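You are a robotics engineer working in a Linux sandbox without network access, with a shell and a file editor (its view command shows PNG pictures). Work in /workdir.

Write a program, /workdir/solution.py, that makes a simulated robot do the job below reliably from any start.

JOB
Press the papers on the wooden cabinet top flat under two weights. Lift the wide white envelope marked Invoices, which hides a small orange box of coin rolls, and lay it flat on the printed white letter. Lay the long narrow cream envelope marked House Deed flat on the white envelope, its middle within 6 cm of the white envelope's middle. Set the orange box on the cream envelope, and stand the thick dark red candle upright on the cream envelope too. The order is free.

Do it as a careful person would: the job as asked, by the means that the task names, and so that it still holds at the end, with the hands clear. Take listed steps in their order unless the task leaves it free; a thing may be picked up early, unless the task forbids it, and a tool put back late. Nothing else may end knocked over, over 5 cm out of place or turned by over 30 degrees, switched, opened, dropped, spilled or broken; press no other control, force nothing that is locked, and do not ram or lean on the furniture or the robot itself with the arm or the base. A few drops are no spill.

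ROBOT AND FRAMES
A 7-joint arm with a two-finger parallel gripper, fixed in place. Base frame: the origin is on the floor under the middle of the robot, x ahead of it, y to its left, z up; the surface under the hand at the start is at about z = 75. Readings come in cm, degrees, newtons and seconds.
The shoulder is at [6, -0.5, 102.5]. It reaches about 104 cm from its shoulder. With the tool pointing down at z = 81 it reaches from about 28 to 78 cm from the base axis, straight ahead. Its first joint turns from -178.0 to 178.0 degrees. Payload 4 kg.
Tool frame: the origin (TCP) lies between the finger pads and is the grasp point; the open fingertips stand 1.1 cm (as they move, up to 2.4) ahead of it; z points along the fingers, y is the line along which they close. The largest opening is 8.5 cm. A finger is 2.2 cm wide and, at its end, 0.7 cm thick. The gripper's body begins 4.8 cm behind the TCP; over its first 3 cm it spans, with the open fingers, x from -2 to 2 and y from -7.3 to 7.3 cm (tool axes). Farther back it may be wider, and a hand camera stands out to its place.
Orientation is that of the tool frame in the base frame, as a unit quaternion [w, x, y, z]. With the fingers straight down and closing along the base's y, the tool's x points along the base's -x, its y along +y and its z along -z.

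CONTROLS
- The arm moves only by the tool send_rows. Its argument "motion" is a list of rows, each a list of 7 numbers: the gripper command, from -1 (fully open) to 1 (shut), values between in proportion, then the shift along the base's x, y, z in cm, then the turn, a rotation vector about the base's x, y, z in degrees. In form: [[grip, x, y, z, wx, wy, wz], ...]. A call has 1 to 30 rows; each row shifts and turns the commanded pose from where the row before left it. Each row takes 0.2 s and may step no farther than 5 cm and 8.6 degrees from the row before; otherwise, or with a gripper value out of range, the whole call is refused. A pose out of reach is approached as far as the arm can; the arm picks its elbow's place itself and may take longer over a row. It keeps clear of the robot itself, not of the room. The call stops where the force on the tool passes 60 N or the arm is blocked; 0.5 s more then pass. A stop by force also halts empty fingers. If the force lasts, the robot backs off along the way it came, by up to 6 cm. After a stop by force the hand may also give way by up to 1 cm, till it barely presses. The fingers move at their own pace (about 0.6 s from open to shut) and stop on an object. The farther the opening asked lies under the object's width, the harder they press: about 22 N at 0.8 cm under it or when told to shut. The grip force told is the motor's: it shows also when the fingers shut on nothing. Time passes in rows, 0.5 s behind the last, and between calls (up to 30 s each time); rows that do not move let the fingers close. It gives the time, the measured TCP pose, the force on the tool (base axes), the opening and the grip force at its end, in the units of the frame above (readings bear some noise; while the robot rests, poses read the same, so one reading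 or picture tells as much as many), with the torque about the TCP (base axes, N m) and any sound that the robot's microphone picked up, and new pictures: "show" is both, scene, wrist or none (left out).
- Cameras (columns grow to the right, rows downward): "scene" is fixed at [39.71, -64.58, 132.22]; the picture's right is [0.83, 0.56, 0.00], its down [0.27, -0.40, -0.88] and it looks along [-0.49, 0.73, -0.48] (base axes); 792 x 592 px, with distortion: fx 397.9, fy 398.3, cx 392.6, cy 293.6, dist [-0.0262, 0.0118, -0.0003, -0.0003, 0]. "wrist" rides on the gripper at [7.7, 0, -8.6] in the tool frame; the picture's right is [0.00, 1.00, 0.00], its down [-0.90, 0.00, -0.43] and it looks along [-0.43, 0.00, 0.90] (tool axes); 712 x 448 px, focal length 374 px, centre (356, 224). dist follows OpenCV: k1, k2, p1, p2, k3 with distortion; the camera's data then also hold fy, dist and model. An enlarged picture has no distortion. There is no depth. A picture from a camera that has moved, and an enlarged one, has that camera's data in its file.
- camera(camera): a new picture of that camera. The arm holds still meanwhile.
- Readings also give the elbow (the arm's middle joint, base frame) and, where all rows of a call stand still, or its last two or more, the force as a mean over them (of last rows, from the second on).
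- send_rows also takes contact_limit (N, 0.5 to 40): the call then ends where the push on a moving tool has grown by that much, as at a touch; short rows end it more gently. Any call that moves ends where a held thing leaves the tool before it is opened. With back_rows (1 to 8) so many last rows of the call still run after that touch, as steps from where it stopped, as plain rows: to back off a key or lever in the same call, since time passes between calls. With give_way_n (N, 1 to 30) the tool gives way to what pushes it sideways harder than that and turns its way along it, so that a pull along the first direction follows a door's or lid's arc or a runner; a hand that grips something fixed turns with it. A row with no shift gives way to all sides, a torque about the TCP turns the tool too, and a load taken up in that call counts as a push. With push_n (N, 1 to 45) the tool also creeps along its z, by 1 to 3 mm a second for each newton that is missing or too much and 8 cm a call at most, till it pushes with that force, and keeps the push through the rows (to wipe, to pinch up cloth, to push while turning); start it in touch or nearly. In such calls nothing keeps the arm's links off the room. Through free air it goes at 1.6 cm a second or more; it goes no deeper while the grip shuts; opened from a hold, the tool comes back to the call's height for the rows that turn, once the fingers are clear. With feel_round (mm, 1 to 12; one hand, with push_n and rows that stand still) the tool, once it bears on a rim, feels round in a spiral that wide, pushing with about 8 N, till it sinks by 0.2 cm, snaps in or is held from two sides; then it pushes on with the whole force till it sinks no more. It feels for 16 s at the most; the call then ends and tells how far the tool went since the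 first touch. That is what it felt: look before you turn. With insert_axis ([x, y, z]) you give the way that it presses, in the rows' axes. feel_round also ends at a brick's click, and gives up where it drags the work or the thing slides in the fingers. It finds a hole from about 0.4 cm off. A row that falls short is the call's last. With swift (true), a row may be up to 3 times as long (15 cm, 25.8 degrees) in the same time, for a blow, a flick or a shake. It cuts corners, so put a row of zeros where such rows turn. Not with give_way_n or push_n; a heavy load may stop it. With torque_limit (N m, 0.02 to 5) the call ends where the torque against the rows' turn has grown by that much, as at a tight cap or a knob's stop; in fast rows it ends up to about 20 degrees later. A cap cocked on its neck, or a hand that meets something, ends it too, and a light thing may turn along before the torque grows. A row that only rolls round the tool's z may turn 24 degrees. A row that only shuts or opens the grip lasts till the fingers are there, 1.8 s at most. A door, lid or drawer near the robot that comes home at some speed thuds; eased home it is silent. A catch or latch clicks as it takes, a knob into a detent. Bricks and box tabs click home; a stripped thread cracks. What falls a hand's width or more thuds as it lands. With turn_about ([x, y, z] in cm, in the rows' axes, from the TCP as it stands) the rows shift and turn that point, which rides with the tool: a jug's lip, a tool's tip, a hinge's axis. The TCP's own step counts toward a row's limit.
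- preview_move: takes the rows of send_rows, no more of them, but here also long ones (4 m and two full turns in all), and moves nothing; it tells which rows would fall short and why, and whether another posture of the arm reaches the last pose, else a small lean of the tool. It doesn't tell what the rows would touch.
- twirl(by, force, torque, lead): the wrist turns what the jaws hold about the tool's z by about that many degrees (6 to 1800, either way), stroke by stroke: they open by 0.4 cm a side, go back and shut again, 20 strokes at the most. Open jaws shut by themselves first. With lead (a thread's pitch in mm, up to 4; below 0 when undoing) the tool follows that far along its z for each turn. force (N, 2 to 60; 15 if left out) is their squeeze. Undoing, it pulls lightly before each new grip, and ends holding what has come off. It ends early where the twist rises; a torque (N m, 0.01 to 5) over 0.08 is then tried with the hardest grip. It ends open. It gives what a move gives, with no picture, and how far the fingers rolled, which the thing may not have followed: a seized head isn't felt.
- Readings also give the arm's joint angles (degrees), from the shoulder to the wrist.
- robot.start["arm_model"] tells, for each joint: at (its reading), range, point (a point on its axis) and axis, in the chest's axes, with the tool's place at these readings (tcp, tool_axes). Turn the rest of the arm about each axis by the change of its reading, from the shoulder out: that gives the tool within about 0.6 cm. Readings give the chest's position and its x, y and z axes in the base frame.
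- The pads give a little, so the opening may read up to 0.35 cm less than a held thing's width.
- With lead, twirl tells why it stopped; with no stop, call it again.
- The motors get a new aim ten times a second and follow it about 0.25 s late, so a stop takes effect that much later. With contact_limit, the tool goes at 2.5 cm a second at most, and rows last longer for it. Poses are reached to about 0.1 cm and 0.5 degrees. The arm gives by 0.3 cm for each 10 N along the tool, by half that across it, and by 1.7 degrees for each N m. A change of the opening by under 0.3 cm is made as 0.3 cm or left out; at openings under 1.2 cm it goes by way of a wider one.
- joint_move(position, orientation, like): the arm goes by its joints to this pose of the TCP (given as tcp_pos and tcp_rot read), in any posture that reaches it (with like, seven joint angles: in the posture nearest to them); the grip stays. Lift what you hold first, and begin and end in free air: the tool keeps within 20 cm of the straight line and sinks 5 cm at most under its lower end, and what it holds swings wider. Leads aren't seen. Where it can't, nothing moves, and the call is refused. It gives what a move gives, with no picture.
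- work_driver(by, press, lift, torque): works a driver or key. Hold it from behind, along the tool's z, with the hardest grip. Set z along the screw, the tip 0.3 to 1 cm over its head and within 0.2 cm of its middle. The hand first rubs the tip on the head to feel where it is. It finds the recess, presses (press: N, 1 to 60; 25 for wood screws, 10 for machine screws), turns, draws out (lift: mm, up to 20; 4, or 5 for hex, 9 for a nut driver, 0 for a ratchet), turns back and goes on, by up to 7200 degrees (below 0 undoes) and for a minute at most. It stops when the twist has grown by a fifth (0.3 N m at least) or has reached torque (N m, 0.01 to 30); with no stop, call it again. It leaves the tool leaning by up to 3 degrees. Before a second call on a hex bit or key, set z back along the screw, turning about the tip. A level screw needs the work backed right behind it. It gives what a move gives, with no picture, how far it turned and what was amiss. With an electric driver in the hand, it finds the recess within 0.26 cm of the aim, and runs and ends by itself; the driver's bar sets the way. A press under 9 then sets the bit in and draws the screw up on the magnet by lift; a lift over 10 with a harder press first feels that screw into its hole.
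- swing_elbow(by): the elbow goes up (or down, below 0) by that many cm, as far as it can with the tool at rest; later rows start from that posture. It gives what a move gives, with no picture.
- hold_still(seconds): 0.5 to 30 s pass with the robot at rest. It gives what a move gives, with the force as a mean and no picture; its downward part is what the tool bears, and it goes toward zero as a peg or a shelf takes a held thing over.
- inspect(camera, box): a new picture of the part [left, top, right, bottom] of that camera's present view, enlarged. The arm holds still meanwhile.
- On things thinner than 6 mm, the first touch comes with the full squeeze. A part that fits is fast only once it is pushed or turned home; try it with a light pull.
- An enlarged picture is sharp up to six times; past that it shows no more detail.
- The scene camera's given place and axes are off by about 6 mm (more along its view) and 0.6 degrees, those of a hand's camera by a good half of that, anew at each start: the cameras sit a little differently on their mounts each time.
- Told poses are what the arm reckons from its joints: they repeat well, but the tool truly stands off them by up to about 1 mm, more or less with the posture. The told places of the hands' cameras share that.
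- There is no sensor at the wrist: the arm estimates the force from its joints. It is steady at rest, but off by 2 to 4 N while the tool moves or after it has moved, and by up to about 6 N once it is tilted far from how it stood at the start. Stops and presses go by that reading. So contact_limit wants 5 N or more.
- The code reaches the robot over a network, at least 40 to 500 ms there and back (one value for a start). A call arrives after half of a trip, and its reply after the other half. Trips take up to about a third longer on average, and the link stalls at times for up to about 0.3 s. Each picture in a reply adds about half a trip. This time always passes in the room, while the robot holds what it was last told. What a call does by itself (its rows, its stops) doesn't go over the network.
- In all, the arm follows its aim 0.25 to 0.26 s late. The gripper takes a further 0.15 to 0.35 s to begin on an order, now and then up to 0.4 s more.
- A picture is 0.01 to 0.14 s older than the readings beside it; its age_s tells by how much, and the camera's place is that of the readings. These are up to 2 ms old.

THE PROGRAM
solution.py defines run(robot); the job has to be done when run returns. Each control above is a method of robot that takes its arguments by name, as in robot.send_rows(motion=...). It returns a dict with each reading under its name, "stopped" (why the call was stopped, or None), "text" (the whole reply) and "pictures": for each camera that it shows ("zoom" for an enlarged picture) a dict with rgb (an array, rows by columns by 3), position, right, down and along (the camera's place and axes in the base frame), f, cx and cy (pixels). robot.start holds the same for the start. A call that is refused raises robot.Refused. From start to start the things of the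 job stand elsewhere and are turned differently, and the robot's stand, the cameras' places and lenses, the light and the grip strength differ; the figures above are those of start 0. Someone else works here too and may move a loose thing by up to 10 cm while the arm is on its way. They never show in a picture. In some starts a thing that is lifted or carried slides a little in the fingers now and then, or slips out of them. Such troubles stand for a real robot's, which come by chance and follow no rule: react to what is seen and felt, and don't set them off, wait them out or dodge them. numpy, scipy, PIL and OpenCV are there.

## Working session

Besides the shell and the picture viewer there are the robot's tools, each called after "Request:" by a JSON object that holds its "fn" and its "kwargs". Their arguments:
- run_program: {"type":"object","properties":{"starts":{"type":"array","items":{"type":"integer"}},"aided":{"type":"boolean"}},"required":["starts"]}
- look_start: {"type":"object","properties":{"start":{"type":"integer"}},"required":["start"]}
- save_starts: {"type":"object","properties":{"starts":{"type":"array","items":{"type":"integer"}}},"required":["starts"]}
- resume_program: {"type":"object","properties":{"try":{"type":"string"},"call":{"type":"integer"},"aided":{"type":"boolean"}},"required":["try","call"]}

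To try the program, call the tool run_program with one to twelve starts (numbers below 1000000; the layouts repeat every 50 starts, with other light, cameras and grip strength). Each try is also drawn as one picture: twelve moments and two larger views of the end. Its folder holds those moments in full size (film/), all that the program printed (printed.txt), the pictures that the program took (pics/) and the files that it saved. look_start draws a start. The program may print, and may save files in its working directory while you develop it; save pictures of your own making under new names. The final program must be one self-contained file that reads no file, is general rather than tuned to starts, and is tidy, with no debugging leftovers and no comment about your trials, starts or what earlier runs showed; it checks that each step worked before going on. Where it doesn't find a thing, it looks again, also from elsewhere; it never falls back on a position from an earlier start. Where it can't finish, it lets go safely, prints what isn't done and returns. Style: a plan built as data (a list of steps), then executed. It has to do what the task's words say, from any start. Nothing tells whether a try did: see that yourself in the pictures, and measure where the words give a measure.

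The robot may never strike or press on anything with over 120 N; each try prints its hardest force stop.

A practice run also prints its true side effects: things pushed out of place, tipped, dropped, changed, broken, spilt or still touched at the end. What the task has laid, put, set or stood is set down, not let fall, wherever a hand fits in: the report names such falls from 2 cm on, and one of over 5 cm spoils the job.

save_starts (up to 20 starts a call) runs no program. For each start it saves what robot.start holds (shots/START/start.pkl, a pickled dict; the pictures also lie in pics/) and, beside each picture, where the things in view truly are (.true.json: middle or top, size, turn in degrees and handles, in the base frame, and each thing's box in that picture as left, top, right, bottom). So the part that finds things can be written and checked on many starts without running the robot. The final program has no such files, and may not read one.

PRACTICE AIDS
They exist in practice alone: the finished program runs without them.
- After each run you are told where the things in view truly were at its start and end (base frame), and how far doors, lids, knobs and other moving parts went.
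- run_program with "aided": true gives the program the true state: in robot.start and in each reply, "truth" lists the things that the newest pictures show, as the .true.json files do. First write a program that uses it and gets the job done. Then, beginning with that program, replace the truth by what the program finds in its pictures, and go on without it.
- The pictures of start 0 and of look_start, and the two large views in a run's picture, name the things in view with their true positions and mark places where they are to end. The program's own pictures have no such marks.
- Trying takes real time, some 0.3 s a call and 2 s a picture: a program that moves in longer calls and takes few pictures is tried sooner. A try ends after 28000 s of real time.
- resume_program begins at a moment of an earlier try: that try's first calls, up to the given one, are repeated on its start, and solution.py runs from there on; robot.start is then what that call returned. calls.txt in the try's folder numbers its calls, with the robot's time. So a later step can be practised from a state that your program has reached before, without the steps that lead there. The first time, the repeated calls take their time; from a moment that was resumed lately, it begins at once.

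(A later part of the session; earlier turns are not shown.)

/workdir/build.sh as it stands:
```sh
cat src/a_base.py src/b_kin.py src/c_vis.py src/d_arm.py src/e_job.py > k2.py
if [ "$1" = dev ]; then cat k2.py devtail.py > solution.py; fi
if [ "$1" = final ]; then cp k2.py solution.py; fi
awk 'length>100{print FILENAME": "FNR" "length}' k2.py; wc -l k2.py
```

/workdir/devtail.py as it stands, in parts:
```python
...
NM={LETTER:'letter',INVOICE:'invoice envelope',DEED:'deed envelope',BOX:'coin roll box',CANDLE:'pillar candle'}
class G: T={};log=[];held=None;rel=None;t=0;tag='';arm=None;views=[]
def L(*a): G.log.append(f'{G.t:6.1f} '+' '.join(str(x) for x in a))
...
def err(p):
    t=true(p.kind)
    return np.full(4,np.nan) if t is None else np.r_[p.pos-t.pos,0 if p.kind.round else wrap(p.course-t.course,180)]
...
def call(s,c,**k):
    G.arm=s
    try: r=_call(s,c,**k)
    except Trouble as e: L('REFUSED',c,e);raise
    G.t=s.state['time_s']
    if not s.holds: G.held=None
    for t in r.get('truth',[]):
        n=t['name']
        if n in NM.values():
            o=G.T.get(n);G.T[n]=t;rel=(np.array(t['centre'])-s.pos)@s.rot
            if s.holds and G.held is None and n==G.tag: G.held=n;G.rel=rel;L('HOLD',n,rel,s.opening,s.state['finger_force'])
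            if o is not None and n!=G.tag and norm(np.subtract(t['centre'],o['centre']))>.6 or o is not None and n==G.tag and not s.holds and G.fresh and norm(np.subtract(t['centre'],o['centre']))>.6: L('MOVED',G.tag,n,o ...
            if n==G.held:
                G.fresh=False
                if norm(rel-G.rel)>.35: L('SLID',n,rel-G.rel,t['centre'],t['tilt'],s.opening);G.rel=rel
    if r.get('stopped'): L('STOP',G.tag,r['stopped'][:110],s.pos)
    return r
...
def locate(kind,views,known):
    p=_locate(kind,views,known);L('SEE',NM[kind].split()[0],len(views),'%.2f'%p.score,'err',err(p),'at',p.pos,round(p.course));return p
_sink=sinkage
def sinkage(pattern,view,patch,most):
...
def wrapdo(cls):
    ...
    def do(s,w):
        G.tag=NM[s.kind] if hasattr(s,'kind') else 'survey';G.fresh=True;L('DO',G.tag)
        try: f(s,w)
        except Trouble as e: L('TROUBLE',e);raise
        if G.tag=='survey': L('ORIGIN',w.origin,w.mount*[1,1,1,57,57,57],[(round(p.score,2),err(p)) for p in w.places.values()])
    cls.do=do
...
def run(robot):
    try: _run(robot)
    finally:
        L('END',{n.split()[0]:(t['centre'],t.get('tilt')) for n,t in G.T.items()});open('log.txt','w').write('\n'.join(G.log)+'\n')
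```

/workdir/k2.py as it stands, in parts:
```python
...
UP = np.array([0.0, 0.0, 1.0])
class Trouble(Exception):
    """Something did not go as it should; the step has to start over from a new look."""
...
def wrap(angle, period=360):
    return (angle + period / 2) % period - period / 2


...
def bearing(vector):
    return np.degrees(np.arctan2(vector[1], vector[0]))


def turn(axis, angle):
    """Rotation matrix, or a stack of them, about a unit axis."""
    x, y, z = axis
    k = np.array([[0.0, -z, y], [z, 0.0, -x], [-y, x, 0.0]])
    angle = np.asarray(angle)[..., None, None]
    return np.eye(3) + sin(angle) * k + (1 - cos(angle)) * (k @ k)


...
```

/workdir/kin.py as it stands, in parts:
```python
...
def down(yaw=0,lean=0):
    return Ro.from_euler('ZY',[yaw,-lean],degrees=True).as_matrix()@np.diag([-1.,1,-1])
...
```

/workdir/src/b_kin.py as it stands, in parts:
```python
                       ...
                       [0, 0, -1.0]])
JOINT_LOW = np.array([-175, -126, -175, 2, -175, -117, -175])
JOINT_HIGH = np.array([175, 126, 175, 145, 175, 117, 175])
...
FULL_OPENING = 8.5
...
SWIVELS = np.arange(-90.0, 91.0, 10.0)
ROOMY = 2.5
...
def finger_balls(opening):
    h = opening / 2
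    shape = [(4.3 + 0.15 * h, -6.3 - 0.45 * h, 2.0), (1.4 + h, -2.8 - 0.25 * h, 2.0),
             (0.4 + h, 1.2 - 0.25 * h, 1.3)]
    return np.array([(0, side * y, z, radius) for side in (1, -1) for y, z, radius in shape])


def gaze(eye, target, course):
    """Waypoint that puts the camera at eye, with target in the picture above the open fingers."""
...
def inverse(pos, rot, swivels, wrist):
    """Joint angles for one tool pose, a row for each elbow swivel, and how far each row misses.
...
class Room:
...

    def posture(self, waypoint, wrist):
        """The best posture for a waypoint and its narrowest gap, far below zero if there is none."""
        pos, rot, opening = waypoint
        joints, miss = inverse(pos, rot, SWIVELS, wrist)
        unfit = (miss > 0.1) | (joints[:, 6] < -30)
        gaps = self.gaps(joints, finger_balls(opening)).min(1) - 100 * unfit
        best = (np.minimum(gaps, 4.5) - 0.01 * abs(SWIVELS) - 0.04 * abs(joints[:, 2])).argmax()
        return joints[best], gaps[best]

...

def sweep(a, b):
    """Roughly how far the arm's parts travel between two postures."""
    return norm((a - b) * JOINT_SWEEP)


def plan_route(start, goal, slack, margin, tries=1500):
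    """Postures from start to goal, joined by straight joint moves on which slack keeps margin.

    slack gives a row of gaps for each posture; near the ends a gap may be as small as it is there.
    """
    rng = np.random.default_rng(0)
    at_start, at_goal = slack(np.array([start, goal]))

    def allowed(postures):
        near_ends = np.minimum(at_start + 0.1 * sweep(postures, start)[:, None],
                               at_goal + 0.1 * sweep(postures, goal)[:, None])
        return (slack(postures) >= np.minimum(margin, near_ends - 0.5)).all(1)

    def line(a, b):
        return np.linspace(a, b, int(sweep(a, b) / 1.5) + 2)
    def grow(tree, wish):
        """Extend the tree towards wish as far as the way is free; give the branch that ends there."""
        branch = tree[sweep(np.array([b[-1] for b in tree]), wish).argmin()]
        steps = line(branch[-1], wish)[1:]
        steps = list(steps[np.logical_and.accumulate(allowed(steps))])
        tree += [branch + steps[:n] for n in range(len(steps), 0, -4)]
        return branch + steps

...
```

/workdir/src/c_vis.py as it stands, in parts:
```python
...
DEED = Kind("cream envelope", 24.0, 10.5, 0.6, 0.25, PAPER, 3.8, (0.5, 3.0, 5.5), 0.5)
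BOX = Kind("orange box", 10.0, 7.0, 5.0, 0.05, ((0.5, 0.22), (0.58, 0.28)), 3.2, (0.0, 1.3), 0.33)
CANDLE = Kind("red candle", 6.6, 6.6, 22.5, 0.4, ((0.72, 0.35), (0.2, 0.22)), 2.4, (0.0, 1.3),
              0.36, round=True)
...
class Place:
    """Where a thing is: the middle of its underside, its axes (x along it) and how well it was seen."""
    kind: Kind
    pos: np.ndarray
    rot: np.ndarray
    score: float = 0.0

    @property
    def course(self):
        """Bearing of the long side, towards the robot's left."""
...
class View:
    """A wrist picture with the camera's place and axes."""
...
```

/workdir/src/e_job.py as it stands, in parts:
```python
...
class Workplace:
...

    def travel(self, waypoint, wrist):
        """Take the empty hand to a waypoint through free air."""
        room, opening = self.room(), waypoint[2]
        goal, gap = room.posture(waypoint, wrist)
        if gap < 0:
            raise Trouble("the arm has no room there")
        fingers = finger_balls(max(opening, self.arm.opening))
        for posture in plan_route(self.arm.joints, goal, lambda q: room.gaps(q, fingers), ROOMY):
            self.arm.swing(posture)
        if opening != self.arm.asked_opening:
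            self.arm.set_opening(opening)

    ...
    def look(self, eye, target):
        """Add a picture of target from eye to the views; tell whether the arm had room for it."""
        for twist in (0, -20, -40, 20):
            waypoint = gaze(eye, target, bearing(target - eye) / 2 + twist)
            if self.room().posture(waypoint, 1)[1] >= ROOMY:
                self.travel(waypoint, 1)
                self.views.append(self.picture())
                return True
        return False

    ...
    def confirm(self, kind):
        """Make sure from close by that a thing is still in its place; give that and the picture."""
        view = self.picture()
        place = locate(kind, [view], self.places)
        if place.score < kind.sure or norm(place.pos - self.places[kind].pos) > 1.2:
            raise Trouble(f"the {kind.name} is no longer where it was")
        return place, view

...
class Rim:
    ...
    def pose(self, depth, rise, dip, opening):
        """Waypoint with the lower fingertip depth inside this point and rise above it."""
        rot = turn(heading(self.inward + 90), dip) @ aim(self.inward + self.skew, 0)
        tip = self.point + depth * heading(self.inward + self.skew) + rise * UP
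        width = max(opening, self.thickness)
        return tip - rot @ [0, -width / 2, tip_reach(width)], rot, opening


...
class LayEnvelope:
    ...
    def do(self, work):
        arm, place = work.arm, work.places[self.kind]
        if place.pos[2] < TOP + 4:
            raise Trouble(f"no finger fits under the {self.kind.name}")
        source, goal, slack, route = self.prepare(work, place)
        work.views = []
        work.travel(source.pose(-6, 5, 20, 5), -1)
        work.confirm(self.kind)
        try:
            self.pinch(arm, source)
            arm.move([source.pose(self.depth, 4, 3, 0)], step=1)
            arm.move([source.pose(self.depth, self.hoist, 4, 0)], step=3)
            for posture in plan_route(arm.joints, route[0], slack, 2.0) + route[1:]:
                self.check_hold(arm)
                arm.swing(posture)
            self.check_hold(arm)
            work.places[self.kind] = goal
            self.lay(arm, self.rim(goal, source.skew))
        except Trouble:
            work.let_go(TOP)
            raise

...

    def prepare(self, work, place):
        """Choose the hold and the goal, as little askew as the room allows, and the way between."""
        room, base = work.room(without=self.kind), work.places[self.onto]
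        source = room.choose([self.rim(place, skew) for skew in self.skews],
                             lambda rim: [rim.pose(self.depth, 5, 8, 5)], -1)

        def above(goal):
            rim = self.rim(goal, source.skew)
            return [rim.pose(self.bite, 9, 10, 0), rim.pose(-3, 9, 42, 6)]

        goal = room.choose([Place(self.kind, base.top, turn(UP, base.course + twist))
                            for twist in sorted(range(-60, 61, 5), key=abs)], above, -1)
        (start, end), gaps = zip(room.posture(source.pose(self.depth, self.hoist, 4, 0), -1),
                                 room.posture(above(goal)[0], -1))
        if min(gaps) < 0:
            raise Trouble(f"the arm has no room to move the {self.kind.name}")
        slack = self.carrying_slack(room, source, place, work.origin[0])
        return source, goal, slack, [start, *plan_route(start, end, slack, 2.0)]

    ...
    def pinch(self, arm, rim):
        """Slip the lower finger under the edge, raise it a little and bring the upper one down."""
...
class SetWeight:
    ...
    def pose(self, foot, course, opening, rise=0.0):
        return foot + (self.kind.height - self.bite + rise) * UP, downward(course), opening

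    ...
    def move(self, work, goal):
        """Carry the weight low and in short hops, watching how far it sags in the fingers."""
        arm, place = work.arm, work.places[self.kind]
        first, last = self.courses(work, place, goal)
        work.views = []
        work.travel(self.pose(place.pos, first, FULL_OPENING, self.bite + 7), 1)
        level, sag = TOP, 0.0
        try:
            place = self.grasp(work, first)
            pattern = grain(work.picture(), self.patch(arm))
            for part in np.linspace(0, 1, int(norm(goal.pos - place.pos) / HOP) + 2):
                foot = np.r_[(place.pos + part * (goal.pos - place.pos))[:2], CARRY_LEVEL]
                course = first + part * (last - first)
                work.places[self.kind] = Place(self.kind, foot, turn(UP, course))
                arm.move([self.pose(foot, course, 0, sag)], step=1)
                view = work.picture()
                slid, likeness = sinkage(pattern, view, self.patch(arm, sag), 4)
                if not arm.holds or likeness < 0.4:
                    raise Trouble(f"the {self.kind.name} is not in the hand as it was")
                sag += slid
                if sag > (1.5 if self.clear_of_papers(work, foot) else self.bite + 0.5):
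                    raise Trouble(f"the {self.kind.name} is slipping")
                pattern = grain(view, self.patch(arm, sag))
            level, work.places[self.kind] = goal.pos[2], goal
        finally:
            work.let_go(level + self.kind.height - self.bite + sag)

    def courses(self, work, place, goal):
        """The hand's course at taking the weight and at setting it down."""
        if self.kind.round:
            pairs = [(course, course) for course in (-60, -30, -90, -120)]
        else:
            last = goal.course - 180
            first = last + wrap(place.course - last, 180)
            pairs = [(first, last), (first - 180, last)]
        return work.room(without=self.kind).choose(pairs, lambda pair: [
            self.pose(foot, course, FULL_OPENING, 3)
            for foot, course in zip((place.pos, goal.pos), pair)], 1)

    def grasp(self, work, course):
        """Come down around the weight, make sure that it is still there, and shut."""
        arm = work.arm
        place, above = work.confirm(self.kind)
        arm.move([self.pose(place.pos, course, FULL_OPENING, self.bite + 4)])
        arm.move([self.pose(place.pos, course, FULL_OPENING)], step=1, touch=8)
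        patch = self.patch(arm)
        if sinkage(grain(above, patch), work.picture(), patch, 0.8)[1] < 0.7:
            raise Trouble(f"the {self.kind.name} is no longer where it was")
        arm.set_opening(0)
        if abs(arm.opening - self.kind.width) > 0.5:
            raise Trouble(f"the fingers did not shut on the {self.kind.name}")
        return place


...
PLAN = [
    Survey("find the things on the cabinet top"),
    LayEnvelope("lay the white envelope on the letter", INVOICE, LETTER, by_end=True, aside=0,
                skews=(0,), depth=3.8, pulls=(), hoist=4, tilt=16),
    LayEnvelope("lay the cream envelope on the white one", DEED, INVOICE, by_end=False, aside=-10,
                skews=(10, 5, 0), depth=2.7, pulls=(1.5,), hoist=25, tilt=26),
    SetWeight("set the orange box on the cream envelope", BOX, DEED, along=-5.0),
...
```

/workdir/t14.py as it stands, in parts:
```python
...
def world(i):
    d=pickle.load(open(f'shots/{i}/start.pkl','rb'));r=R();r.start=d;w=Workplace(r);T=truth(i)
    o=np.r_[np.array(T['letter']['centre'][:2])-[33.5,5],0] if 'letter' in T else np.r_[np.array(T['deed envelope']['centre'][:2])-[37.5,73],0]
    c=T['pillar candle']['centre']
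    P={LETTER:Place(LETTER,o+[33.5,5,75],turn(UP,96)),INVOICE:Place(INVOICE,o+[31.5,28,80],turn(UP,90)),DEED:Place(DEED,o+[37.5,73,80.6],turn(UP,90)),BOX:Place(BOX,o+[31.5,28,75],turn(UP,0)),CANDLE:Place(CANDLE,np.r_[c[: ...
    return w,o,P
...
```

```bash
cd /workdir && python3 - <<'E'
def sub(path,old,new):
    s=open(path).read();assert s.count(old)==1,(path,old,s.count(old));open(path,'w').write(s.replace(old,new))
p='src/b_kin.py'
s=open(p).read()
a=s.index('    def posture(self');b=s.index('def sweep(')
s=s[:a]+'''    def posture(self, waypoints, wrist):
        """The posture at the first waypoint whose elbow suits them all, and the narrowest gap."""
        postures, gaps = [], np.full(len(SWIVELS), np.inf)
        for pos, rot, opening in waypoints:
            joints, miss = inverse(pos, rot, SWIVELS, wrist)
            unfit = (miss > 0.1) | (joints[:, 6] < -30)
            fingers = np.zeros((0, 4)) if postures else finger_balls(opening)
            gaps = np.minimum(gaps, self.gaps(joints, fingers).min(1) - 100 * unfit)
            postures.append(joints)
        awkward = 0.01 * abs(SWIVELS) + 0.02 * abs(postures[0][:, 2])
        best = (np.minimum(gaps, 4.5) - awkward).argmax()
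        return postures[0][best], gaps[best]

    def choose(self, choices, waypoints, wrist):
        """The first choice at whose waypoints the arm has room, else the least cramped one."""
        return max(choices, key=lambda c: min(self.posture(waypoints(c), wrist)[1], ROOMY))


'''+s[b:]
open(p,'w').write(s)
sub(p,'JOINT_LOW = np.array([-175, -126, -175, 2,','JOINT_LOW = np.array([-175, -126, -175, 22,')
sub(p,'''    rng = np.random.default_rng(0)
''','''    rng = np.random.default_rng()
''')
sub(p,'"""Extend the tree towards wish as far as the way is free; give the branch that ends there."""','"""Extend the tree towards wish while the way is free; give the branch that ends there."""')
p='src/c_vis.py'
sub(p,'((0.72, 0.35), (0.2, 0.22))','((0.62, 0.45), (0.18, 0.22))')
sub(p,'"""Where a thing is: the middle of its underside, its axes (x along it) and how well it was seen."""','"""Where a thing is: the middle of its underside, its axes (x along it) and its score."""')
p='src/e_job.py'
sub(p,'''    def travel(self, waypoint, wrist):
        """Take the empty hand to a waypoint through free air."""
        room, opening = self.room(), waypoint[2]
        goal, gap = room.posture(waypoint, wrist)
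        if gap < 0:
            raise Trouble("the arm has no room there")
        fingers = finger_balls(max(opening, self.arm.opening))
''','''    def travel(self, waypoints, wrist, towards=None):
        """Take the empty hand to the first waypoint, in a posture fit for the later ones too."""
        goal, gap = self.room(without=towards).posture(waypoints, wrist)
        if gap < 0:
            raise Trouble("the arm has no room there")
        room, opening = self.room(), waypoints[0][2]
        fingers = finger_balls(max(opening, self.arm.opening))
''')
sub(p,'''            waypoint = gaze(eye, target, bearing(target - eye) / 2 + twist)
            if self.room().posture(waypoint, 1)[1] >= ROOMY:
                self.travel(waypoint, 1)
''','''            way = [gaze(eye, target, bearing(target - eye) / 2 + twist)]
            if self.room().posture(way, 1)[1] >= ROOMY:
                self.travel(way, 1)
''')
sub(p,'''        work.travel(source.pose(-6, 5, 20, 5), -1)
        work.confirm(self.kind)
        try:
            self.pinch(arm, source)
            arm.move([source.pose(self.depth, 4, 3, 0)], step=1)
            arm.move([source.pose(self.depth, self.hoist, 4, 0)], step=3)
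''','''        *approach, freed, hoisted = self.taking(source)
        work.travel([*approach, freed, hoisted], -1, self.kind)
        work.confirm(self.kind)
        try:
            self.pinch(arm, source)
            arm.move([freed], step=1)
            arm.move([hoisted], step=3)
''')
sub(p,'''        source = room.choose([self.rim(place, skew) for skew in self.skews],
                             lambda rim: [rim.pose(self.depth, 5, 8, 5)], -1)

        def above(goal):
            rim = self.rim(goal, source.skew)
            return [rim.pose(self.bite, 9, 10, 0), rim.pose(-3, 9, 42, 6)]

        goal = room.choose([Place(self.kind, base.top, turn(UP, base.course + twist))
                            for twist in sorted(range(-60, 61, 5), key=abs)], above, -1)
        (start, end), gaps = zip(room.posture(source.pose(self.depth, self.hoist, 4, 0), -1),
                                 room.posture(above(goal)[0], -1))
''','''        source = room.choose([self.rim(place, skew) for skew in self.skews], self.taking, -1)
        goals = [Place(self.kind, base.top, turn(UP, base.course + twist))
                 for twist in sorted(range(-60, 61, 5), key=abs)]
        goal = room.choose(goals, lambda goal: self.leaving(self.rim(goal, source.skew)), -1)
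        (start, end), gaps = zip(room.posture(self.taking(source)[::-1], -1),
                                 room.posture(self.leaving(self.rim(goal, source.skew)), -1))
''')
sub(p,'''    def prepare(self, work, place):''','''    def taking(self, rim):
        """The outermost waypoints on the way in to the envelope and up with it."""
        return [rim.pose(-6, 5, 20, 5), rim.pose(-2, -1, 8, 5), rim.pose(self.depth, -1, 8, 5),
                rim.pose(self.depth, 4, 3, 0), rim.pose(self.depth, self.hoist, 4, 0)]

    def leaving(self, rim):
        """The outermost waypoints on the way down with the envelope and away from it."""
        return [rim.pose(self.bite, 9, 10, 0), rim.pose(self.bite, 4, self.tilt, 0),
                rim.pose(self.bite, 1, 42, 6), rim.pose(-3, 1, 42, 6), rim.pose(-3, 9, 42, 6)]

    def prepare(self, work, place):''')
sub(p,'''        first, last = self.courses(work, place, goal)
        work.views = []
        work.travel(self.pose(place.pos, first, FULL_OPENING, self.bite + 7), 1)
''','''
        def way(courses):
            return [self.pose(foot, course, FULL_OPENING, rise)
                    for foot, course in zip((place.pos, goal.pos), courses) for rise in (10, 0)]

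        first, last = work.room(without=self.kind).choose(self.courses(place, goal), way, 1)
        work.views = []
        work.travel(way((first, last)), 1, self.kind)
''')
s=open(p).read()
a=s.index('    def courses(self');b=s.index('    def grasp(')
s=s[:a]+'''    def courses(self, place, goal):
        """Possible pairs of the hand's course at taking the weight and at setting it down."""
        if self.kind.round:
            return [(course, course) for course in (-60, -30, -90, -120)]
        last = goal.course - 180
        first = last + wrap(place.course - last, 180)
        return [(first, last), (first - 180, last)]

'''+s[b:]
open(p,'w').write(s)
p='devtail.py'
sub(p,"arm=None;views=[]","arm=None;views={};trace=[];sees=[]")
sub(p,"    if not s.holds: G.held=None\n","""    if not s.holds: G.held=None
    if c!='camera' and G.work.origin is not None:
        g=G.work.room(without=next((k for k in NM if NM[k]==G.tag),None)).gaps(s.joints[None],np.zeros((0,4)))[0]
        G.trace.append((G.t,c,G.tag,s.joints,s.pos,s.rot,g.min(),g.argmin(),k.get('motion')))
        if g.min()<1.2: L('NEAR',G.tag,c,round(g.min(),1),'ball',g.argmin(),s.joints)
""")
sub(p,";return p\n",""";G.sees.append(dict(kind=NM[kind],t=G.t,tag=G.tag,views=[(v.id,v.eye,v.axes) for v in views],known={NM[k]:(q.pos,q.rot) for k,q in known.items()},truth=dict(G.T)));return p
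_vi=View.__init__
def vi(s,pic):
    _vi(s,pic);s.id=len(G.views);G.views[s.id]={**pic,'rgb':None if G.arm.holds else cv2.imencode('.png',pic['rgb'])[1]}
View.__init__=vi
""")
sub(p,"open('log.txt','w')","pickle.dump((G.trace,G.sees,G.views),open('dev.pkl','wb'));open('log.txt','w')")
sub(p,"[(round(p.score,2),err(p)) for p in w.places.values()]","np.array([p.score for p in w.places.values()])")
E
sh build.sh dev
cat > t15.py <<'E'
from t14 import *
for i in (0,2,1,6,4):
  for cy in ((44.6,28),(54.2,27.7),(54.2,33)):
    w,o,P=world(i);P[CANDLE]=Place(CANDLE,o+[cy[1],cy[0],75],np.eye(3));w.places=P;w.origin=o+[24.8,5,75]
    for s in PLAN[1:3]:
        t=time.time();src,goal,slack,route=s.prepare(w,P[s.kind]);room=w.room(s.kind)
        if s.kind is DEED or cy[0]<50: print(o[:2],cy,s.kind.name,'skew',src.skew,'course',round(goal.course),*room.posture(s.taking(src),-1),*room.posture(s.leaving(s.rim(goal,src.skew)),-1),len(route),round(time.time()-t,1))
        P[s.kind]=goal
E
python3 t15.py 2>&1 | sed -E 's/([0-9]\.[0-9])[0-9]{5,}/\1/g'
```

```text
k2.py: 512 101
k2.py: 518 103
k2.py: 762 101
1091 k2.py
[0. 0.] (44.6, 28) white envelope skew 0 course 86 [-68.8  61.9 -45.5 129.8 152.6 -43.6  54.7] 4.0 [-54.4  63.5   0.2 107.4 141.2 -87.1  84.4] 3.8 9 1.9
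[0. 0.] (44.6, 28) cream envelope skew 10 course 126 [ 93.3  61.5 -11.3  78.8 -95.  -81.4 127.3] 3.9 [-70.8  64.3   0.3 133.2 113.3 -72.9 104.7] 5.2 13 14.7
[0. 0.] (54.2, 27.7) cream envelope skew 0 course 136 [  98.9   67.6    0.    60.1 -111.2  -84.6  141.7] 0.3 [-82.8  67.2 -19.5 132.4 114.8 -55.7  98.3] 4.5 11 21.4
[0. 0.] (54.2, 33) cream envelope skew 10 course 126 [ 93.3  61.5 -11.3  78.8 -95.  -81.4 127.3] 3.4 [-70.8  64.3   0.3 133.2 113.3 -72.9 104.7] 5.2 12 11.8
[ 0. -5.] (44.6, 28) white envelope skew 0 course 86 [-68.8  57.1 -35.9 124.1 152.3 -56.3  60.2] 4.0 [-58.   64.8   0.2  99.1 144.6 -93.2  80.8] 3.8 8 1.7
[ 0. -5.] (44.6, 28) cream envelope skew 10 course 116 [ 93.2  57.6 -11.8  90.5 -94.4 -81.3 119.4] 3.9 [-81.8  64.3   0.2 133.1 114.3 -72.6 104.4] 5.1 9 10.6
[ 0. -5.] (54.2, 27.7) cream envelope skew 0 course 126 [  99.7   62.2    0.    74.4 -110.7  -81.9  133.2] 0.3 [-93.8  67.2 -19.6 132.4 116.  -55.5  97.7] 4.2 11 11.0
[ 0. -5.] (54.2, 33) cream envelope skew 10 course 116 [ 93.2  57.6 -11.8  90.5 -94.4 -81.3 119.4] 3.4 [-81.8  64.3   0.2 133.1 114.3 -72.6 104.4] 5.1 15 12.5
[  0. -10.] (44.6, 28) white envelope skew 0 course 86 [-66.1  53.9 -24.7 117.6 151.6 -68.2  65.9] 4.0 [-61.   66.8   0.1  90.  147.1 -99.7  77.5] 3.8 9 1.7
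[  0. -10.] (44.6, 28) cream envelope skew 10 course 101 [ 93.4  54.5 -12.3 101.1 -94.1 -81.2 111.7] 3.8 [-111.2   68.8  -19.2  136.2  116.2  -52.8  100.6] 2.6 15 16.2
[  0. -10.] (54.2, 27.7) cream envelope skew 0 course 116 [ 100.6   57.9    0.    86.6 -110.1  -79.7  125.5] 0.3 [-87.2  63.9   0.1 132.5 109.7 -74.1 105.7] 4.2 11 18.7
[  0. -10.] (54.2, 33) cream envelope skew 10 course 101 [ 93.4  54.5 -12.3 101.1 -94.1 -81.2 111.7] 3.4 [-111.2   68.8  -19.2  136.2  116.2  -52.8  100.6] 2.6 11 10.9
[ 5. -5.] (44.6, 28) white envelope skew 0 course 86 [-55.5  53.9 -24.6 117.2 141.8 -64.5  66.1] 4.0 [-53.1  66.    0.2  93.2 139.7 -96.   76.6] 3.8 5 1.6
[ 5. -5.] (44.6, 28) cream envelope skew 10 course 106 [ 87.6  57.2 -11.8  92.  -89.9 -78.4 119.4] 3.9 [-94.9  70.7 -18.7 139.8 100.2 -54.6 112.7] 2.5 11 10.6
[ 5. -5.] (54.2, 27.7) cream envelope skew 0 course 121 [  94.8   61.6    0.    76.1 -107.2  -78.4  133.2] 0.3 [-71.7  64.8   0.3 135.   98.7 -76.5 109.9] 4.8 14 13.4
[ 5. -5.] (54.2, 33) cream envelope skew 10 course 106 [ 94.9  56.2   0.1  92.3 -95.8 -70.2 119.9] 3.4 [-94.9  70.7 -18.7 139.8 100.2 -54.6 112.7] 2.5 12 12.0
[ 15. -10.] (44.6, 28) white envelope skew 0 course 91 [-35.5  55.6   0.2  95.7 130.1 -88.   67.1] 4.0 [ -46.1   75.4    0.1   61.4  133.8 -111.6   60. ] 2.5 4 1.6
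[ 15. -10.] (44.6, 28) cream envelope skew 10 course 96 [ 83.   53.1   0.1 102.7 -82.3 -64.8 111.9] 3.9 [-65.2  66.1   0.3 137.5  78.5 -84.6 111.6] 4.6 10 6.1
[ 15. -10.] (54.2, 27.7) cream envelope skew 0 course 106 [ 84.5  57.4   0.1  88.2 -97.3 -70.5 126.7] 0.3 [-62.   65.    0.3 135.5  75.6 -85.  110. ] 4.7 8 7.9
[ 15. -10.] (54.2, 33) cream envelope skew 10 course 96 [ 83.   53.1   0.1 102.7 -82.3 -64.8 111.9] 3.4 [-65.2  66.1   0.3 137.5  78.5 -84.6 111.6] 4.6 12 7.0
```

```bash
cd /workdir && sed -i 's/skews=(10, 5, 0), depth=2.7/skews=(10, 5, 0, -5, -10), depth=2.7/' src/e_job.py && sh build.sh dev && cat > rep.py <<'E'
import sys,glob,re,numpy as np
for d in sorted(glob.glob(f'runs/{sys.argv[1]}_start*'),key=lambda s:int(s.split('start')[1])):
    try: L=open(d+'/log.txt').read().splitlines()
    except FileNotFoundError: print(d,'no log');continue
    print('==',d,L[-1][:6],' '.join(l.split('PREP')[1] for l in L if 'PREP' in l))
    near=[l for l in L if 'NEAR' in l]
    if near: print('  ',len(near),min(near,key=lambda l:float(re.search(r'(-?[\d.]+) ball',l)[1]))[:150])
    for l in L:
        k=l[7:].split()[0]
        if k in('TROUBLE','REFUSED'): print('  ',l[:170])
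        if k=='STOP' and 'as much as was asked' not in l: print('  ',l[:170])
        if k=='MOVED' and not re.match(r'MOVED (\w+ envelope) \1',l[7:]): print('  ',l[:170])
        if k=='SLID' and len(sys.argv)>2: print('  ',l[:170])
        if k=='SEE':
            e=np.array(re.search(r'err \[(.*?)\]',l)[1].split(),float);s=float(l[7:].split()[3])
            if not(abs(e[:3]).max()<.65 and abs(e[3])<3) or s<.42: print('  ',l[:170])
E
```

```text
k2.py: 512 101
k2.py: 518 103
k2.py: 762 101
1091 k2.py
```

Request:
{"fn": "run_program", "kwargs": {"starts": [0,1,2,3,6,21,24,28], "aided": true}}

```text
start 0: the program ran to its end; ended at 460 s after 217 calls; force stops 0; side effects: none; picture: runs/015_start0/film.png
truly, at the start (base frame, cm): invoice envelope middle [31.5, 28.0, 80.3], turned 0.0 degrees; letter middle [33.5, 5.0, 75.0], its own corners [[27.7, -6.5, 75.0], [41.6, -5.0, 75.0], [39.3, 16.5, 75.0], [25.4, 15.0, 75.0]], 100% lying open; deed envelope middle [37.5, 73.0, 80.9], turned 90.0 degrees; coin roll box middle [31.5, 28.0, 77.5], turned 90.0 degrees; pillar candle middle [30.4, 53.3, 86.2], turned -31.0 degrees; framed lake photo middle [54.5, 2.8, 88.3], turned -97.0 degrees; hutch fourth door middle [42.8, 1.2, 151.0], turned to 0.0 degrees (shut 0.0, open 95.0); pale blue award panel middle [53.1, -12.4, 87.7], turned -100.0 degrees; small framed photo middle [52.0, 36.7, 86.2], turned -85.0 degrees
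truly, at the end (base frame, cm): invoice envelope middle [33.5, 6.0, 75.4], turned -4.0 degrees; letter middle [33.4, 5.4, 75.0], its own corners [[27.5, -6.0, 75.0], [41.4, -4.7, 75.0], [39.4, 16.8, 75.0], [25.4, 15.5, 75.0]], 100% lying open; deed envelope middle [34.6, 6.7, 76.0], turned 141.0 degrees; coin roll box middle [38.5, 3.6, 78.8], turned 51.0 degrees; pillar candle middle [30.3, 10.1, 87.6], turned -29.0 degrees; hutch fourth door middle [42.8, 1.2, 151.0], turned to 0.0 degrees (shut 0.0, open 95.0); framed lake photo middle [54.5, 2.8, 88.3], turned -97.0 degrees; small framed photo middle [52.0, 36.7, 86.2], turned -85.0 degrees
truly, parts that move: hutch fourth door turns from 0 (shut) to 95 (open) degrees: 0 at the start, 0 to 0 on the way, 0 at the end; hutch third door turns from 0 (shut) to 95 (open) degrees: 0 at the start, 0 to 0 on the way, 0 at the end; lateral file upper drawer slides from 0 (shut) to 360 (open) mm: 0 at the start, 0 to 0 on the way, 0 at the end; hutch second door turns from 0 (shut) to 95 (open) degrees: 0 at the start, 0 to 0 on the way, 0 at the end
The papers lie stacked under both weights.

start 1: the program ran to its end; ended at 554 s after 279 calls; force stops 0; side effects: none; picture: runs/015_start1/film.png
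truly, at the start (base frame, cm): invoice envelope middle [31.5, 18.0, 80.3], turned 0.0 degrees; letter middle [33.5, -5.0, 75.0], its own corners [[27.7, -16.5, 75.0], [41.6, -15.0, 75.0], [39.3, 6.5, 75.0], [25.4, 5.0, 75.0]], 100% lying open; deed envelope middle [37.5, 63.0, 80.9], turned 90.0 degrees; coin roll box middle [31.5, 18.0, 77.5], turned 90.0 degrees; pillar candle middle [30.0, 44.2, 86.2], turned 11.0 degrees; chair backrest middle [-30.8, 51.5, 91.7], turned to -0.0 degrees (shut 0.0, open 25.0)
truly, at the end (base frame, cm): invoice envelope middle [33.6, -5.4, 75.4], turned 0.0 degrees; letter middle [33.6, -4.7, 75.0], its own corners [[27.7, -16.2, 75.0], [41.7, -14.7, 75.0], [39.4, 6.7, 75.0], [25.5, 5.3, 75.0]], 100% lying open; deed envelope middle [33.8, -5.1, 76.0], turned 127.0 degrees; coin roll box middle [36.7, -9.4, 78.8], turned 37.0 degrees; pillar candle middle [30.3, -0.8, 87.6], turned 10.0 degrees; hutch fourth door middle [42.8, -8.8, 151.0], turned to 0.0 degrees (shut 0.0, open 95.0); framed lake photo middle [54.5, -7.2, 88.3], turned -97.0 degrees
truly, parts that move: chair backrest turns from 0 (shut) to 25 (open) degrees: -0 at the start, -0 to -0 on the way, -0 at the end; hutch third door turns from 0 (shut) to 95 (open) degrees: 0 at the start, 0 to 0 on the way, 0 at the end; hutch fourth door turns from 0 (shut) to 95 (open) degrees: 0 at the start, 0 to 0 on the way, 0 at the end; lateral file upper drawer slides from 0 (shut) to 360 (open) mm: 0 at the start, 0 to 0 on the way, 0 at the end; hutch second door turns from 0 (shut) to 95 (open) degrees: 0 at the start, 0 to 0 on the way, 0 at the end
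While trying to set the orange box on the cream envelope: the arm has no room there.
While trying to set the orange box on the cream envelope: the orange box is no longer where it was.
While trying to set the orange box on the cream envelope: the orange box is no longer where it was.
While trying to set the orange box on the cream envelope: the orange box is no longer where it was.
The papers lie stacked under both weights.

start 2: the program ran to its end; ended at 443 s after 226 calls; force stops 0; side effects: none; picture: runs/015_start2/film.png
truly, at the start (base frame, cm): invoice envelope middle [31.5, 23.0, 80.3], turned 0.0 degrees; letter middle [33.5, 0.0, 75.0], its own corners [[27.7, -11.5, 75.0], [41.6, -10.0, 75.0], [39.3, 11.5, 75.0], [25.4, 10.0, 75.0]], 100% lying open; deed envelope middle [37.5, 68.0, 80.9], turned 90.0 degrees; pillar candle middle [28.4, 44.2, 86.2], turned -132.0 degrees; black award plaque middle [48.5, 43.9, 86.2], turned -92.0 degrees; small framed photo middle [52.0, 31.7, 86.2], turned -85.0 degrees; book middle [47.2, 39.8, 78.7], turned -93.0 degrees
truly, at the end (base frame, cm): invoice envelope middle [33.8, -0.7, 75.4], turned 1.0 degrees; letter middle [33.5, 0.2, 75.0], its own corners [[27.7, -11.3, 75.0], [41.6, -9.8, 75.0], [39.4, 11.7, 75.0], [25.4, 10.2, 75.0]], 100% lying open; deed envelope middle [33.5, -0.3, 76.0], turned 124.0 degrees; coin roll box middle [36.2, -4.5, 78.8], turned 34.0 degrees; pillar candle middle [30.7, 4.0, 87.6], turned -132.0 degrees; framed lake photo middle [54.5, -2.2, 88.3], turned -97.0 degrees; pale blue award panel middle [53.1, -17.4, 87.7], turned -100.0 degrees; small framed photo middle [52.0, 31.7, 86.2], turned -85.0 degrees
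truly, parts that move: hutch third door turns from 0 (shut) to 95 (open) degrees: 0 at the start, 0 to 0 on the way, 0 at the end; hutch fourth door turns from 0 (shut) to 95 (open) degrees: 0 at the start, 0 to 0 on the way, 0 at the end; lateral file upper drawer slides from 0 (shut) to 360 (open) mm: 0 at the start, 0 to 0 on the way, 0 at the end; hutch second door turns from 0 (shut) to 95 (open) degrees: 0 at the start, 0 to 0 on the way, 0 at the end
Not done: set the orange box on the cream envelope.

start 3: the program ran to its end; ended at 454 s after 241 calls; force stops 0; side effects: none; picture: runs/015_start3/film.png
truly, at the start (base frame, cm): invoice envelope middle [31.5, 28.0, 80.3], turned 0.0 degrees; letter middle [33.5, 5.0, 75.0], its own corners [[27.7, -6.5, 75.0], [41.6, -5.0, 75.0], [39.3, 16.5, 75.0], [25.4, 15.0, 75.0]], 100% lying open; deed envelope middle [37.5, 73.0, 80.9], turned 90.0 degrees; coin roll box middle [31.5, 28.0, 77.5], turned 90.0 degrees; pillar candle middle [32.7, 50.6, 86.2], turned 180.0 degrees; small framed photo middle [52.0, 36.7, 86.2], turned -85.0 degrees; black award plaque middle [48.5, 48.9, 86.2], turned -92.0 degrees
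truly, at the end (base frame, cm): invoice envelope middle [33.6, 5.7, 75.4], turned -3.0 degrees; letter middle [33.5, 5.2, 75.0], its own corners [[27.6, -6.2, 75.0], [41.5, -4.8, 75.0], [39.3, 16.7, 75.0], [25.4, 15.3, 75.0]], 100% lying open; deed envelope middle [34.3, 5.8, 76.0], turned 136.0 degrees; coin roll box middle [37.8, 2.2, 78.8], turned 46.0 degrees; pillar candle middle [30.5, 9.5, 87.6], turned -180.0 degrees; framed lake photo middle [54.5, 2.8, 88.3], turned -97.0 degrees; pale blue award panel middle [53.1, -12.4, 87.7], turned -100.0 degrees; small framed photo middle [52.0, 36.7, 86.2], turned -85.0 degrees
truly, parts that move: hutch third door turns from 0 (shut) to 95 (open) degrees: 0 at the start, 0 to 0 on the way, 0 at the end; hutch fourth door turns from 0 (shut) to 95 (open) degrees: 0 at the start, 0 to 0 on the way, 0 at the end; lateral file upper drawer slides from 0 (shut) to 360 (open) mm: 0 at the start, 0 to 0 on the way, 0 at the end; hutch second door turns from 0 (shut) to 95 (open) degrees: 0 at the start, 0 to 0 on the way, 0 at the end
While trying to set the orange box on the cream envelope: the orange box is no longer where it was.
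Not done: set the orange box on the cream envelope.

start 6: the program ran to its end; ended at 382 s after 220 calls; force stops 0; side effects: none; picture: runs/015_start6/film.png
truly, at the start (base frame, cm): invoice envelope middle [36.5, 23.0, 80.3], turned 0.0 degrees; letter middle [38.5, 0.0, 75.0], its own corners [[32.7, -11.5, 75.0], [46.6, -10.0, 75.0], [44.3, 11.5, 75.0], [30.4, 10.0, 75.0]], 100% lying open; deed envelope middle [42.5, 68.0, 80.9], turned 90.0 degrees; pillar candle middle [33.4, 47.2, 86.2], turned 58.0 degrees; small framed photo middle [57.0, 31.7, 86.2], turned -85.0 degrees; black award plaque middle [53.5, 43.9, 86.2], turned -92.0 degrees; framed lake photo middle [59.5, -2.2, 88.3], turned -97.0 degrees; book middle [52.2, 39.8, 78.7], turned -93.0 degrees; book middle [51.9, 40.2, 76.2], turned -93.0 degrees; hutch third door middle [47.8, 35.6, 151.0], turned to 0.0 degrees (shut 0.0, open 95.0); framed city print middle [75.5, 40.0, 93.0], turned -90.0 degrees
truly, at the end (base frame, cm): invoice envelope middle [39.1, -0.7, 75.4], turned 1.0 degrees; letter middle [38.6, 0.2, 75.0], its own corners [[32.8, -11.3, 75.0], [46.7, -9.8, 75.0], [44.4, 11.7, 75.0], [30.4, 10.2, 75.0]], 100% lying open; deed envelope middle [39.3, 0.0, 76.1], turned 133.0 degrees; coin roll box middle [42.7, -3.9, 78.8], turned 44.0 degrees; pillar candle middle [35.3, 3.6, 87.6], turned 58.0 degrees; hutch fourth door middle [47.8, -3.8, 151.0], turned to 0.0 degrees (shut 0.0, open 95.0); framed lake photo middle [59.5, -2.2, 88.3], turned -97.0 degrees
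truly, parts that move: hutch third door turns from 0 (shut) to 95 (open) degrees: 0 at the start, 0 to 0 on the way, 0 at the end; hutch fourth door turns from 0 (shut) to 95 (open) degrees: 0 at the start, 0 to 0 on the way, 0 at the end; lateral file upper drawer slides from 0 (shut) to 360 (open) mm: 0 at the start, 0 to 0 on the way, 0 at the end; hutch second door turns from 0 (shut) to 95 (open) degrees: 0 at the start, 0 to 0 on the way, 0 at the end
Not done: set the orange box on the cream envelope.

start 21: the program ran to its end; ended at 459 s after 245 calls; force stops 0; side effects: none; picture: runs/015_start21/film.png
truly, at the start (base frame, cm): invoice envelope middle [31.5, 18.0, 80.3], turned 0.0 degrees; letter middle [33.5, -5.0, 75.0], its own corners [[27.7, -16.5, 75.0], [41.6, -15.0, 75.0], [39.3, 6.5, 75.0], [25.4, 5.0, 75.0]], 100% lying open; deed envelope middle [37.5, 63.0, 80.9], turned 90.0 degrees; pillar candle middle [28.2, 44.2, 86.2], turned 98.0 degrees; framed lake photo middle [54.5, -7.2, 88.3], turned -97.0 degrees; small framed photo middle [52.0, 26.7, 86.2], turned -85.0 degrees; pale blue award panel middle [53.1, -22.4, 87.7], turned -100.0 degrees; hutch fourth door middle [42.8, -8.8, 151.0], turned to 0.0 degrees (shut 0.0, open 95.0); black award plaque middle [48.5, 38.9, 86.2], turned -92.0 degrees
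truly, at the end (base frame, cm): invoice envelope middle [34.0, -6.0, 75.4], turned 1.0 degrees; letter middle [33.6, -4.8, 75.0], its own corners [[27.8, -16.3, 75.0], [41.7, -14.8, 75.0], [39.4, 6.6, 75.0], [25.5, 5.2, 75.0]], 100% lying open; deed envelope middle [33.9, -5.0, 76.0], turned 133.0 degrees; coin roll box middle [37.1, -9.0, 78.8], turned 43.0 degrees; pillar candle middle [29.7, -1.3, 87.6], turned 98.0 degrees; hutch fourth door middle [42.8, -8.8, 151.0], turned to 0.0 degrees (shut 0.0, open 95.0); framed lake photo middle [54.5, -7.2, 88.3], turned -97.0 degrees
truly, parts that move: hutch fourth door turns from 0 (shut) to 95 (open) degrees: 0 at the start, 0 to 0 on the way, 0 at the end; hutch third door turns from 0 (shut) to 95 (open) degrees: 0 at the start, 0 to 0 on the way, 0 at the end; lateral file upper drawer slides from 0 (shut) to 360 (open) mm: 0 at the start, 0 to 0 on the way, 0 at the end; hutch second door turns from 0 (shut) to 95 (open) degrees: 0 at the start, 0 to 0 on the way, 0 at the end
While trying to stand the candle on the cream envelope: the red candle is no longer where it was.
Not done: set the orange box on the cream envelope.

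start 24: the program ran to its end; ended at 358 s after 203 calls; force stops 0; side effects: invoice envelope was let fall 4 cm into its place; picture: runs/015_start24/film.png
truly, at the start (base frame, cm): invoice envelope middle [46.5, 18.0, 80.3], turned 0.0 degrees; letter middle [48.5, -5.0, 75.0], its own corners [[42.7, -16.5, 75.0], [56.6, -15.0, 75.0], [54.3, 6.5, 75.0], [40.4, 5.0, 75.0]], 100% lying open; deed envelope middle [52.5, 63.0, 80.9], turned 90.0 degrees; pillar candle middle [43.0, 38.2, 86.2], turned -156.0 degrees; framed lake photo middle [69.5, -7.2, 88.3], turned -97.0 degrees; pale blue award panel middle [68.1, -22.4, 87.7], turned -100.0 degrees; small framed photo middle [67.0, 26.7, 86.2], turned -85.0 degrees
truly, at the end (base frame, cm): invoice envelope middle [48.9, -9.4, 75.4], turned 0.0 degrees; letter middle [48.6, -8.7, 75.0], its own corners [[42.5, -20.0, 75.0], [56.5, -18.9, 75.0], [54.7, 2.7, 75.0], [40.8, 1.5, 75.0]], 100% lying open; deed envelope middle [49.7, -9.8, 76.0], turned 97.0 degrees; coin roll box middle [50.5, -14.5, 78.8], turned 6.0 degrees; pillar candle middle [49.0, -4.2, 87.6], turned -156.0 degrees; framed lake photo middle [69.5, -7.2, 88.3], turned -97.0 degrees; pale blue award panel middle [68.1, -22.4, 87.7], turned -100.0 degrees
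truly, parts that move: lateral file upper drawer slides from 0 (shut) to 360 (open) mm: 0 at the start, 0 to 0 on the way, 0 at the end; hutch third door turns from 0 (shut) to 95 (open) degrees: 0 at the start, 0 to 0 on the way, 0 at the end; hutch fourth door turns from 0 (shut) to 95 (open) degrees: 0 at the start, 0 to 0 on the way, 0 at the end
The papers lie stacked under both weights.

start 28: the program ran to its end; ended at 592 s after 267 calls; force stops 0; side effects: none; picture: runs/015_start28/film.png
truly, at the start (base frame, cm): invoice envelope middle [31.5, 18.0, 80.3], turned 0.0 degrees; letter middle [33.5, -5.0, 75.0], its own corners [[27.7, -16.5, 75.0], [41.6, -15.0, 75.0], [39.3, 6.5, 75.0], [25.4, 5.0, 75.0]], 100% lying open; deed envelope middle [37.5, 63.0, 80.9], turned 90.0 degrees; pillar candle middle [27.8, 39.6, 86.2], turned -173.0 degrees; framed lake photo middle [54.5, -7.2, 88.3], turned -97.0 degrees; pale blue award panel middle [53.1, -22.4, 87.7], turned -100.0 degrees; small framed photo middle [52.0, 26.7, 86.2], turned -85.0 degrees; black award plaque middle [48.5, 38.9, 86.2], turned -92.0 degrees; book middle [47.2, 34.8, 78.7], turned -93.0 degrees; book middle [46.9, 35.2, 76.2], turned -93.0 degrees
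truly, at the end (base frame, cm): invoice envelope middle [33.7, -4.5, 75.4], turned 0.0 degrees; letter middle [33.5, -4.8, 75.0], its own corners [[27.5, -16.3, 75.0], [41.5, -14.9, 75.0], [39.4, 6.6, 75.0], [25.5, 5.3, 75.0]], 100% lying open; deed envelope middle [34.6, -4.4, 76.0], turned 118.0 degrees; coin roll box middle [37.0, -8.8, 78.8], turned 28.0 degrees; pillar candle middle [31.9, 0.5, 87.6], turned -173.0 degrees; small framed photo middle [52.0, 26.7, 86.2], turned -85.0 degrees; framed lake photo middle [54.5, -7.2, 88.3], turned -97.0 degrees; black award plaque middle [48.5, 38.9, 86.2], turned -92.0 degrees; book middle [47.2, 34.8, 78.7], turned -93.0 degrees; book middle [46.9, 35.2, 76.2], turned -93.0 degrees
truly, parts that move: hutch third door turns from 0 (shut) to 95 (open) degrees: 0 at the start, 0 to 0 on the way, 0 at the end; hutch fourth door turns from 0 (shut) to 95 (open) degrees: 0 at the start, 0 to 0 on the way, 0 at the end; lateral file upper drawer slides from 0 (shut) to 360 (open) mm: 0 at the start, 0 to 0 on the way, 0 at the end
Not done: set the orange box on the cream envelope.
```

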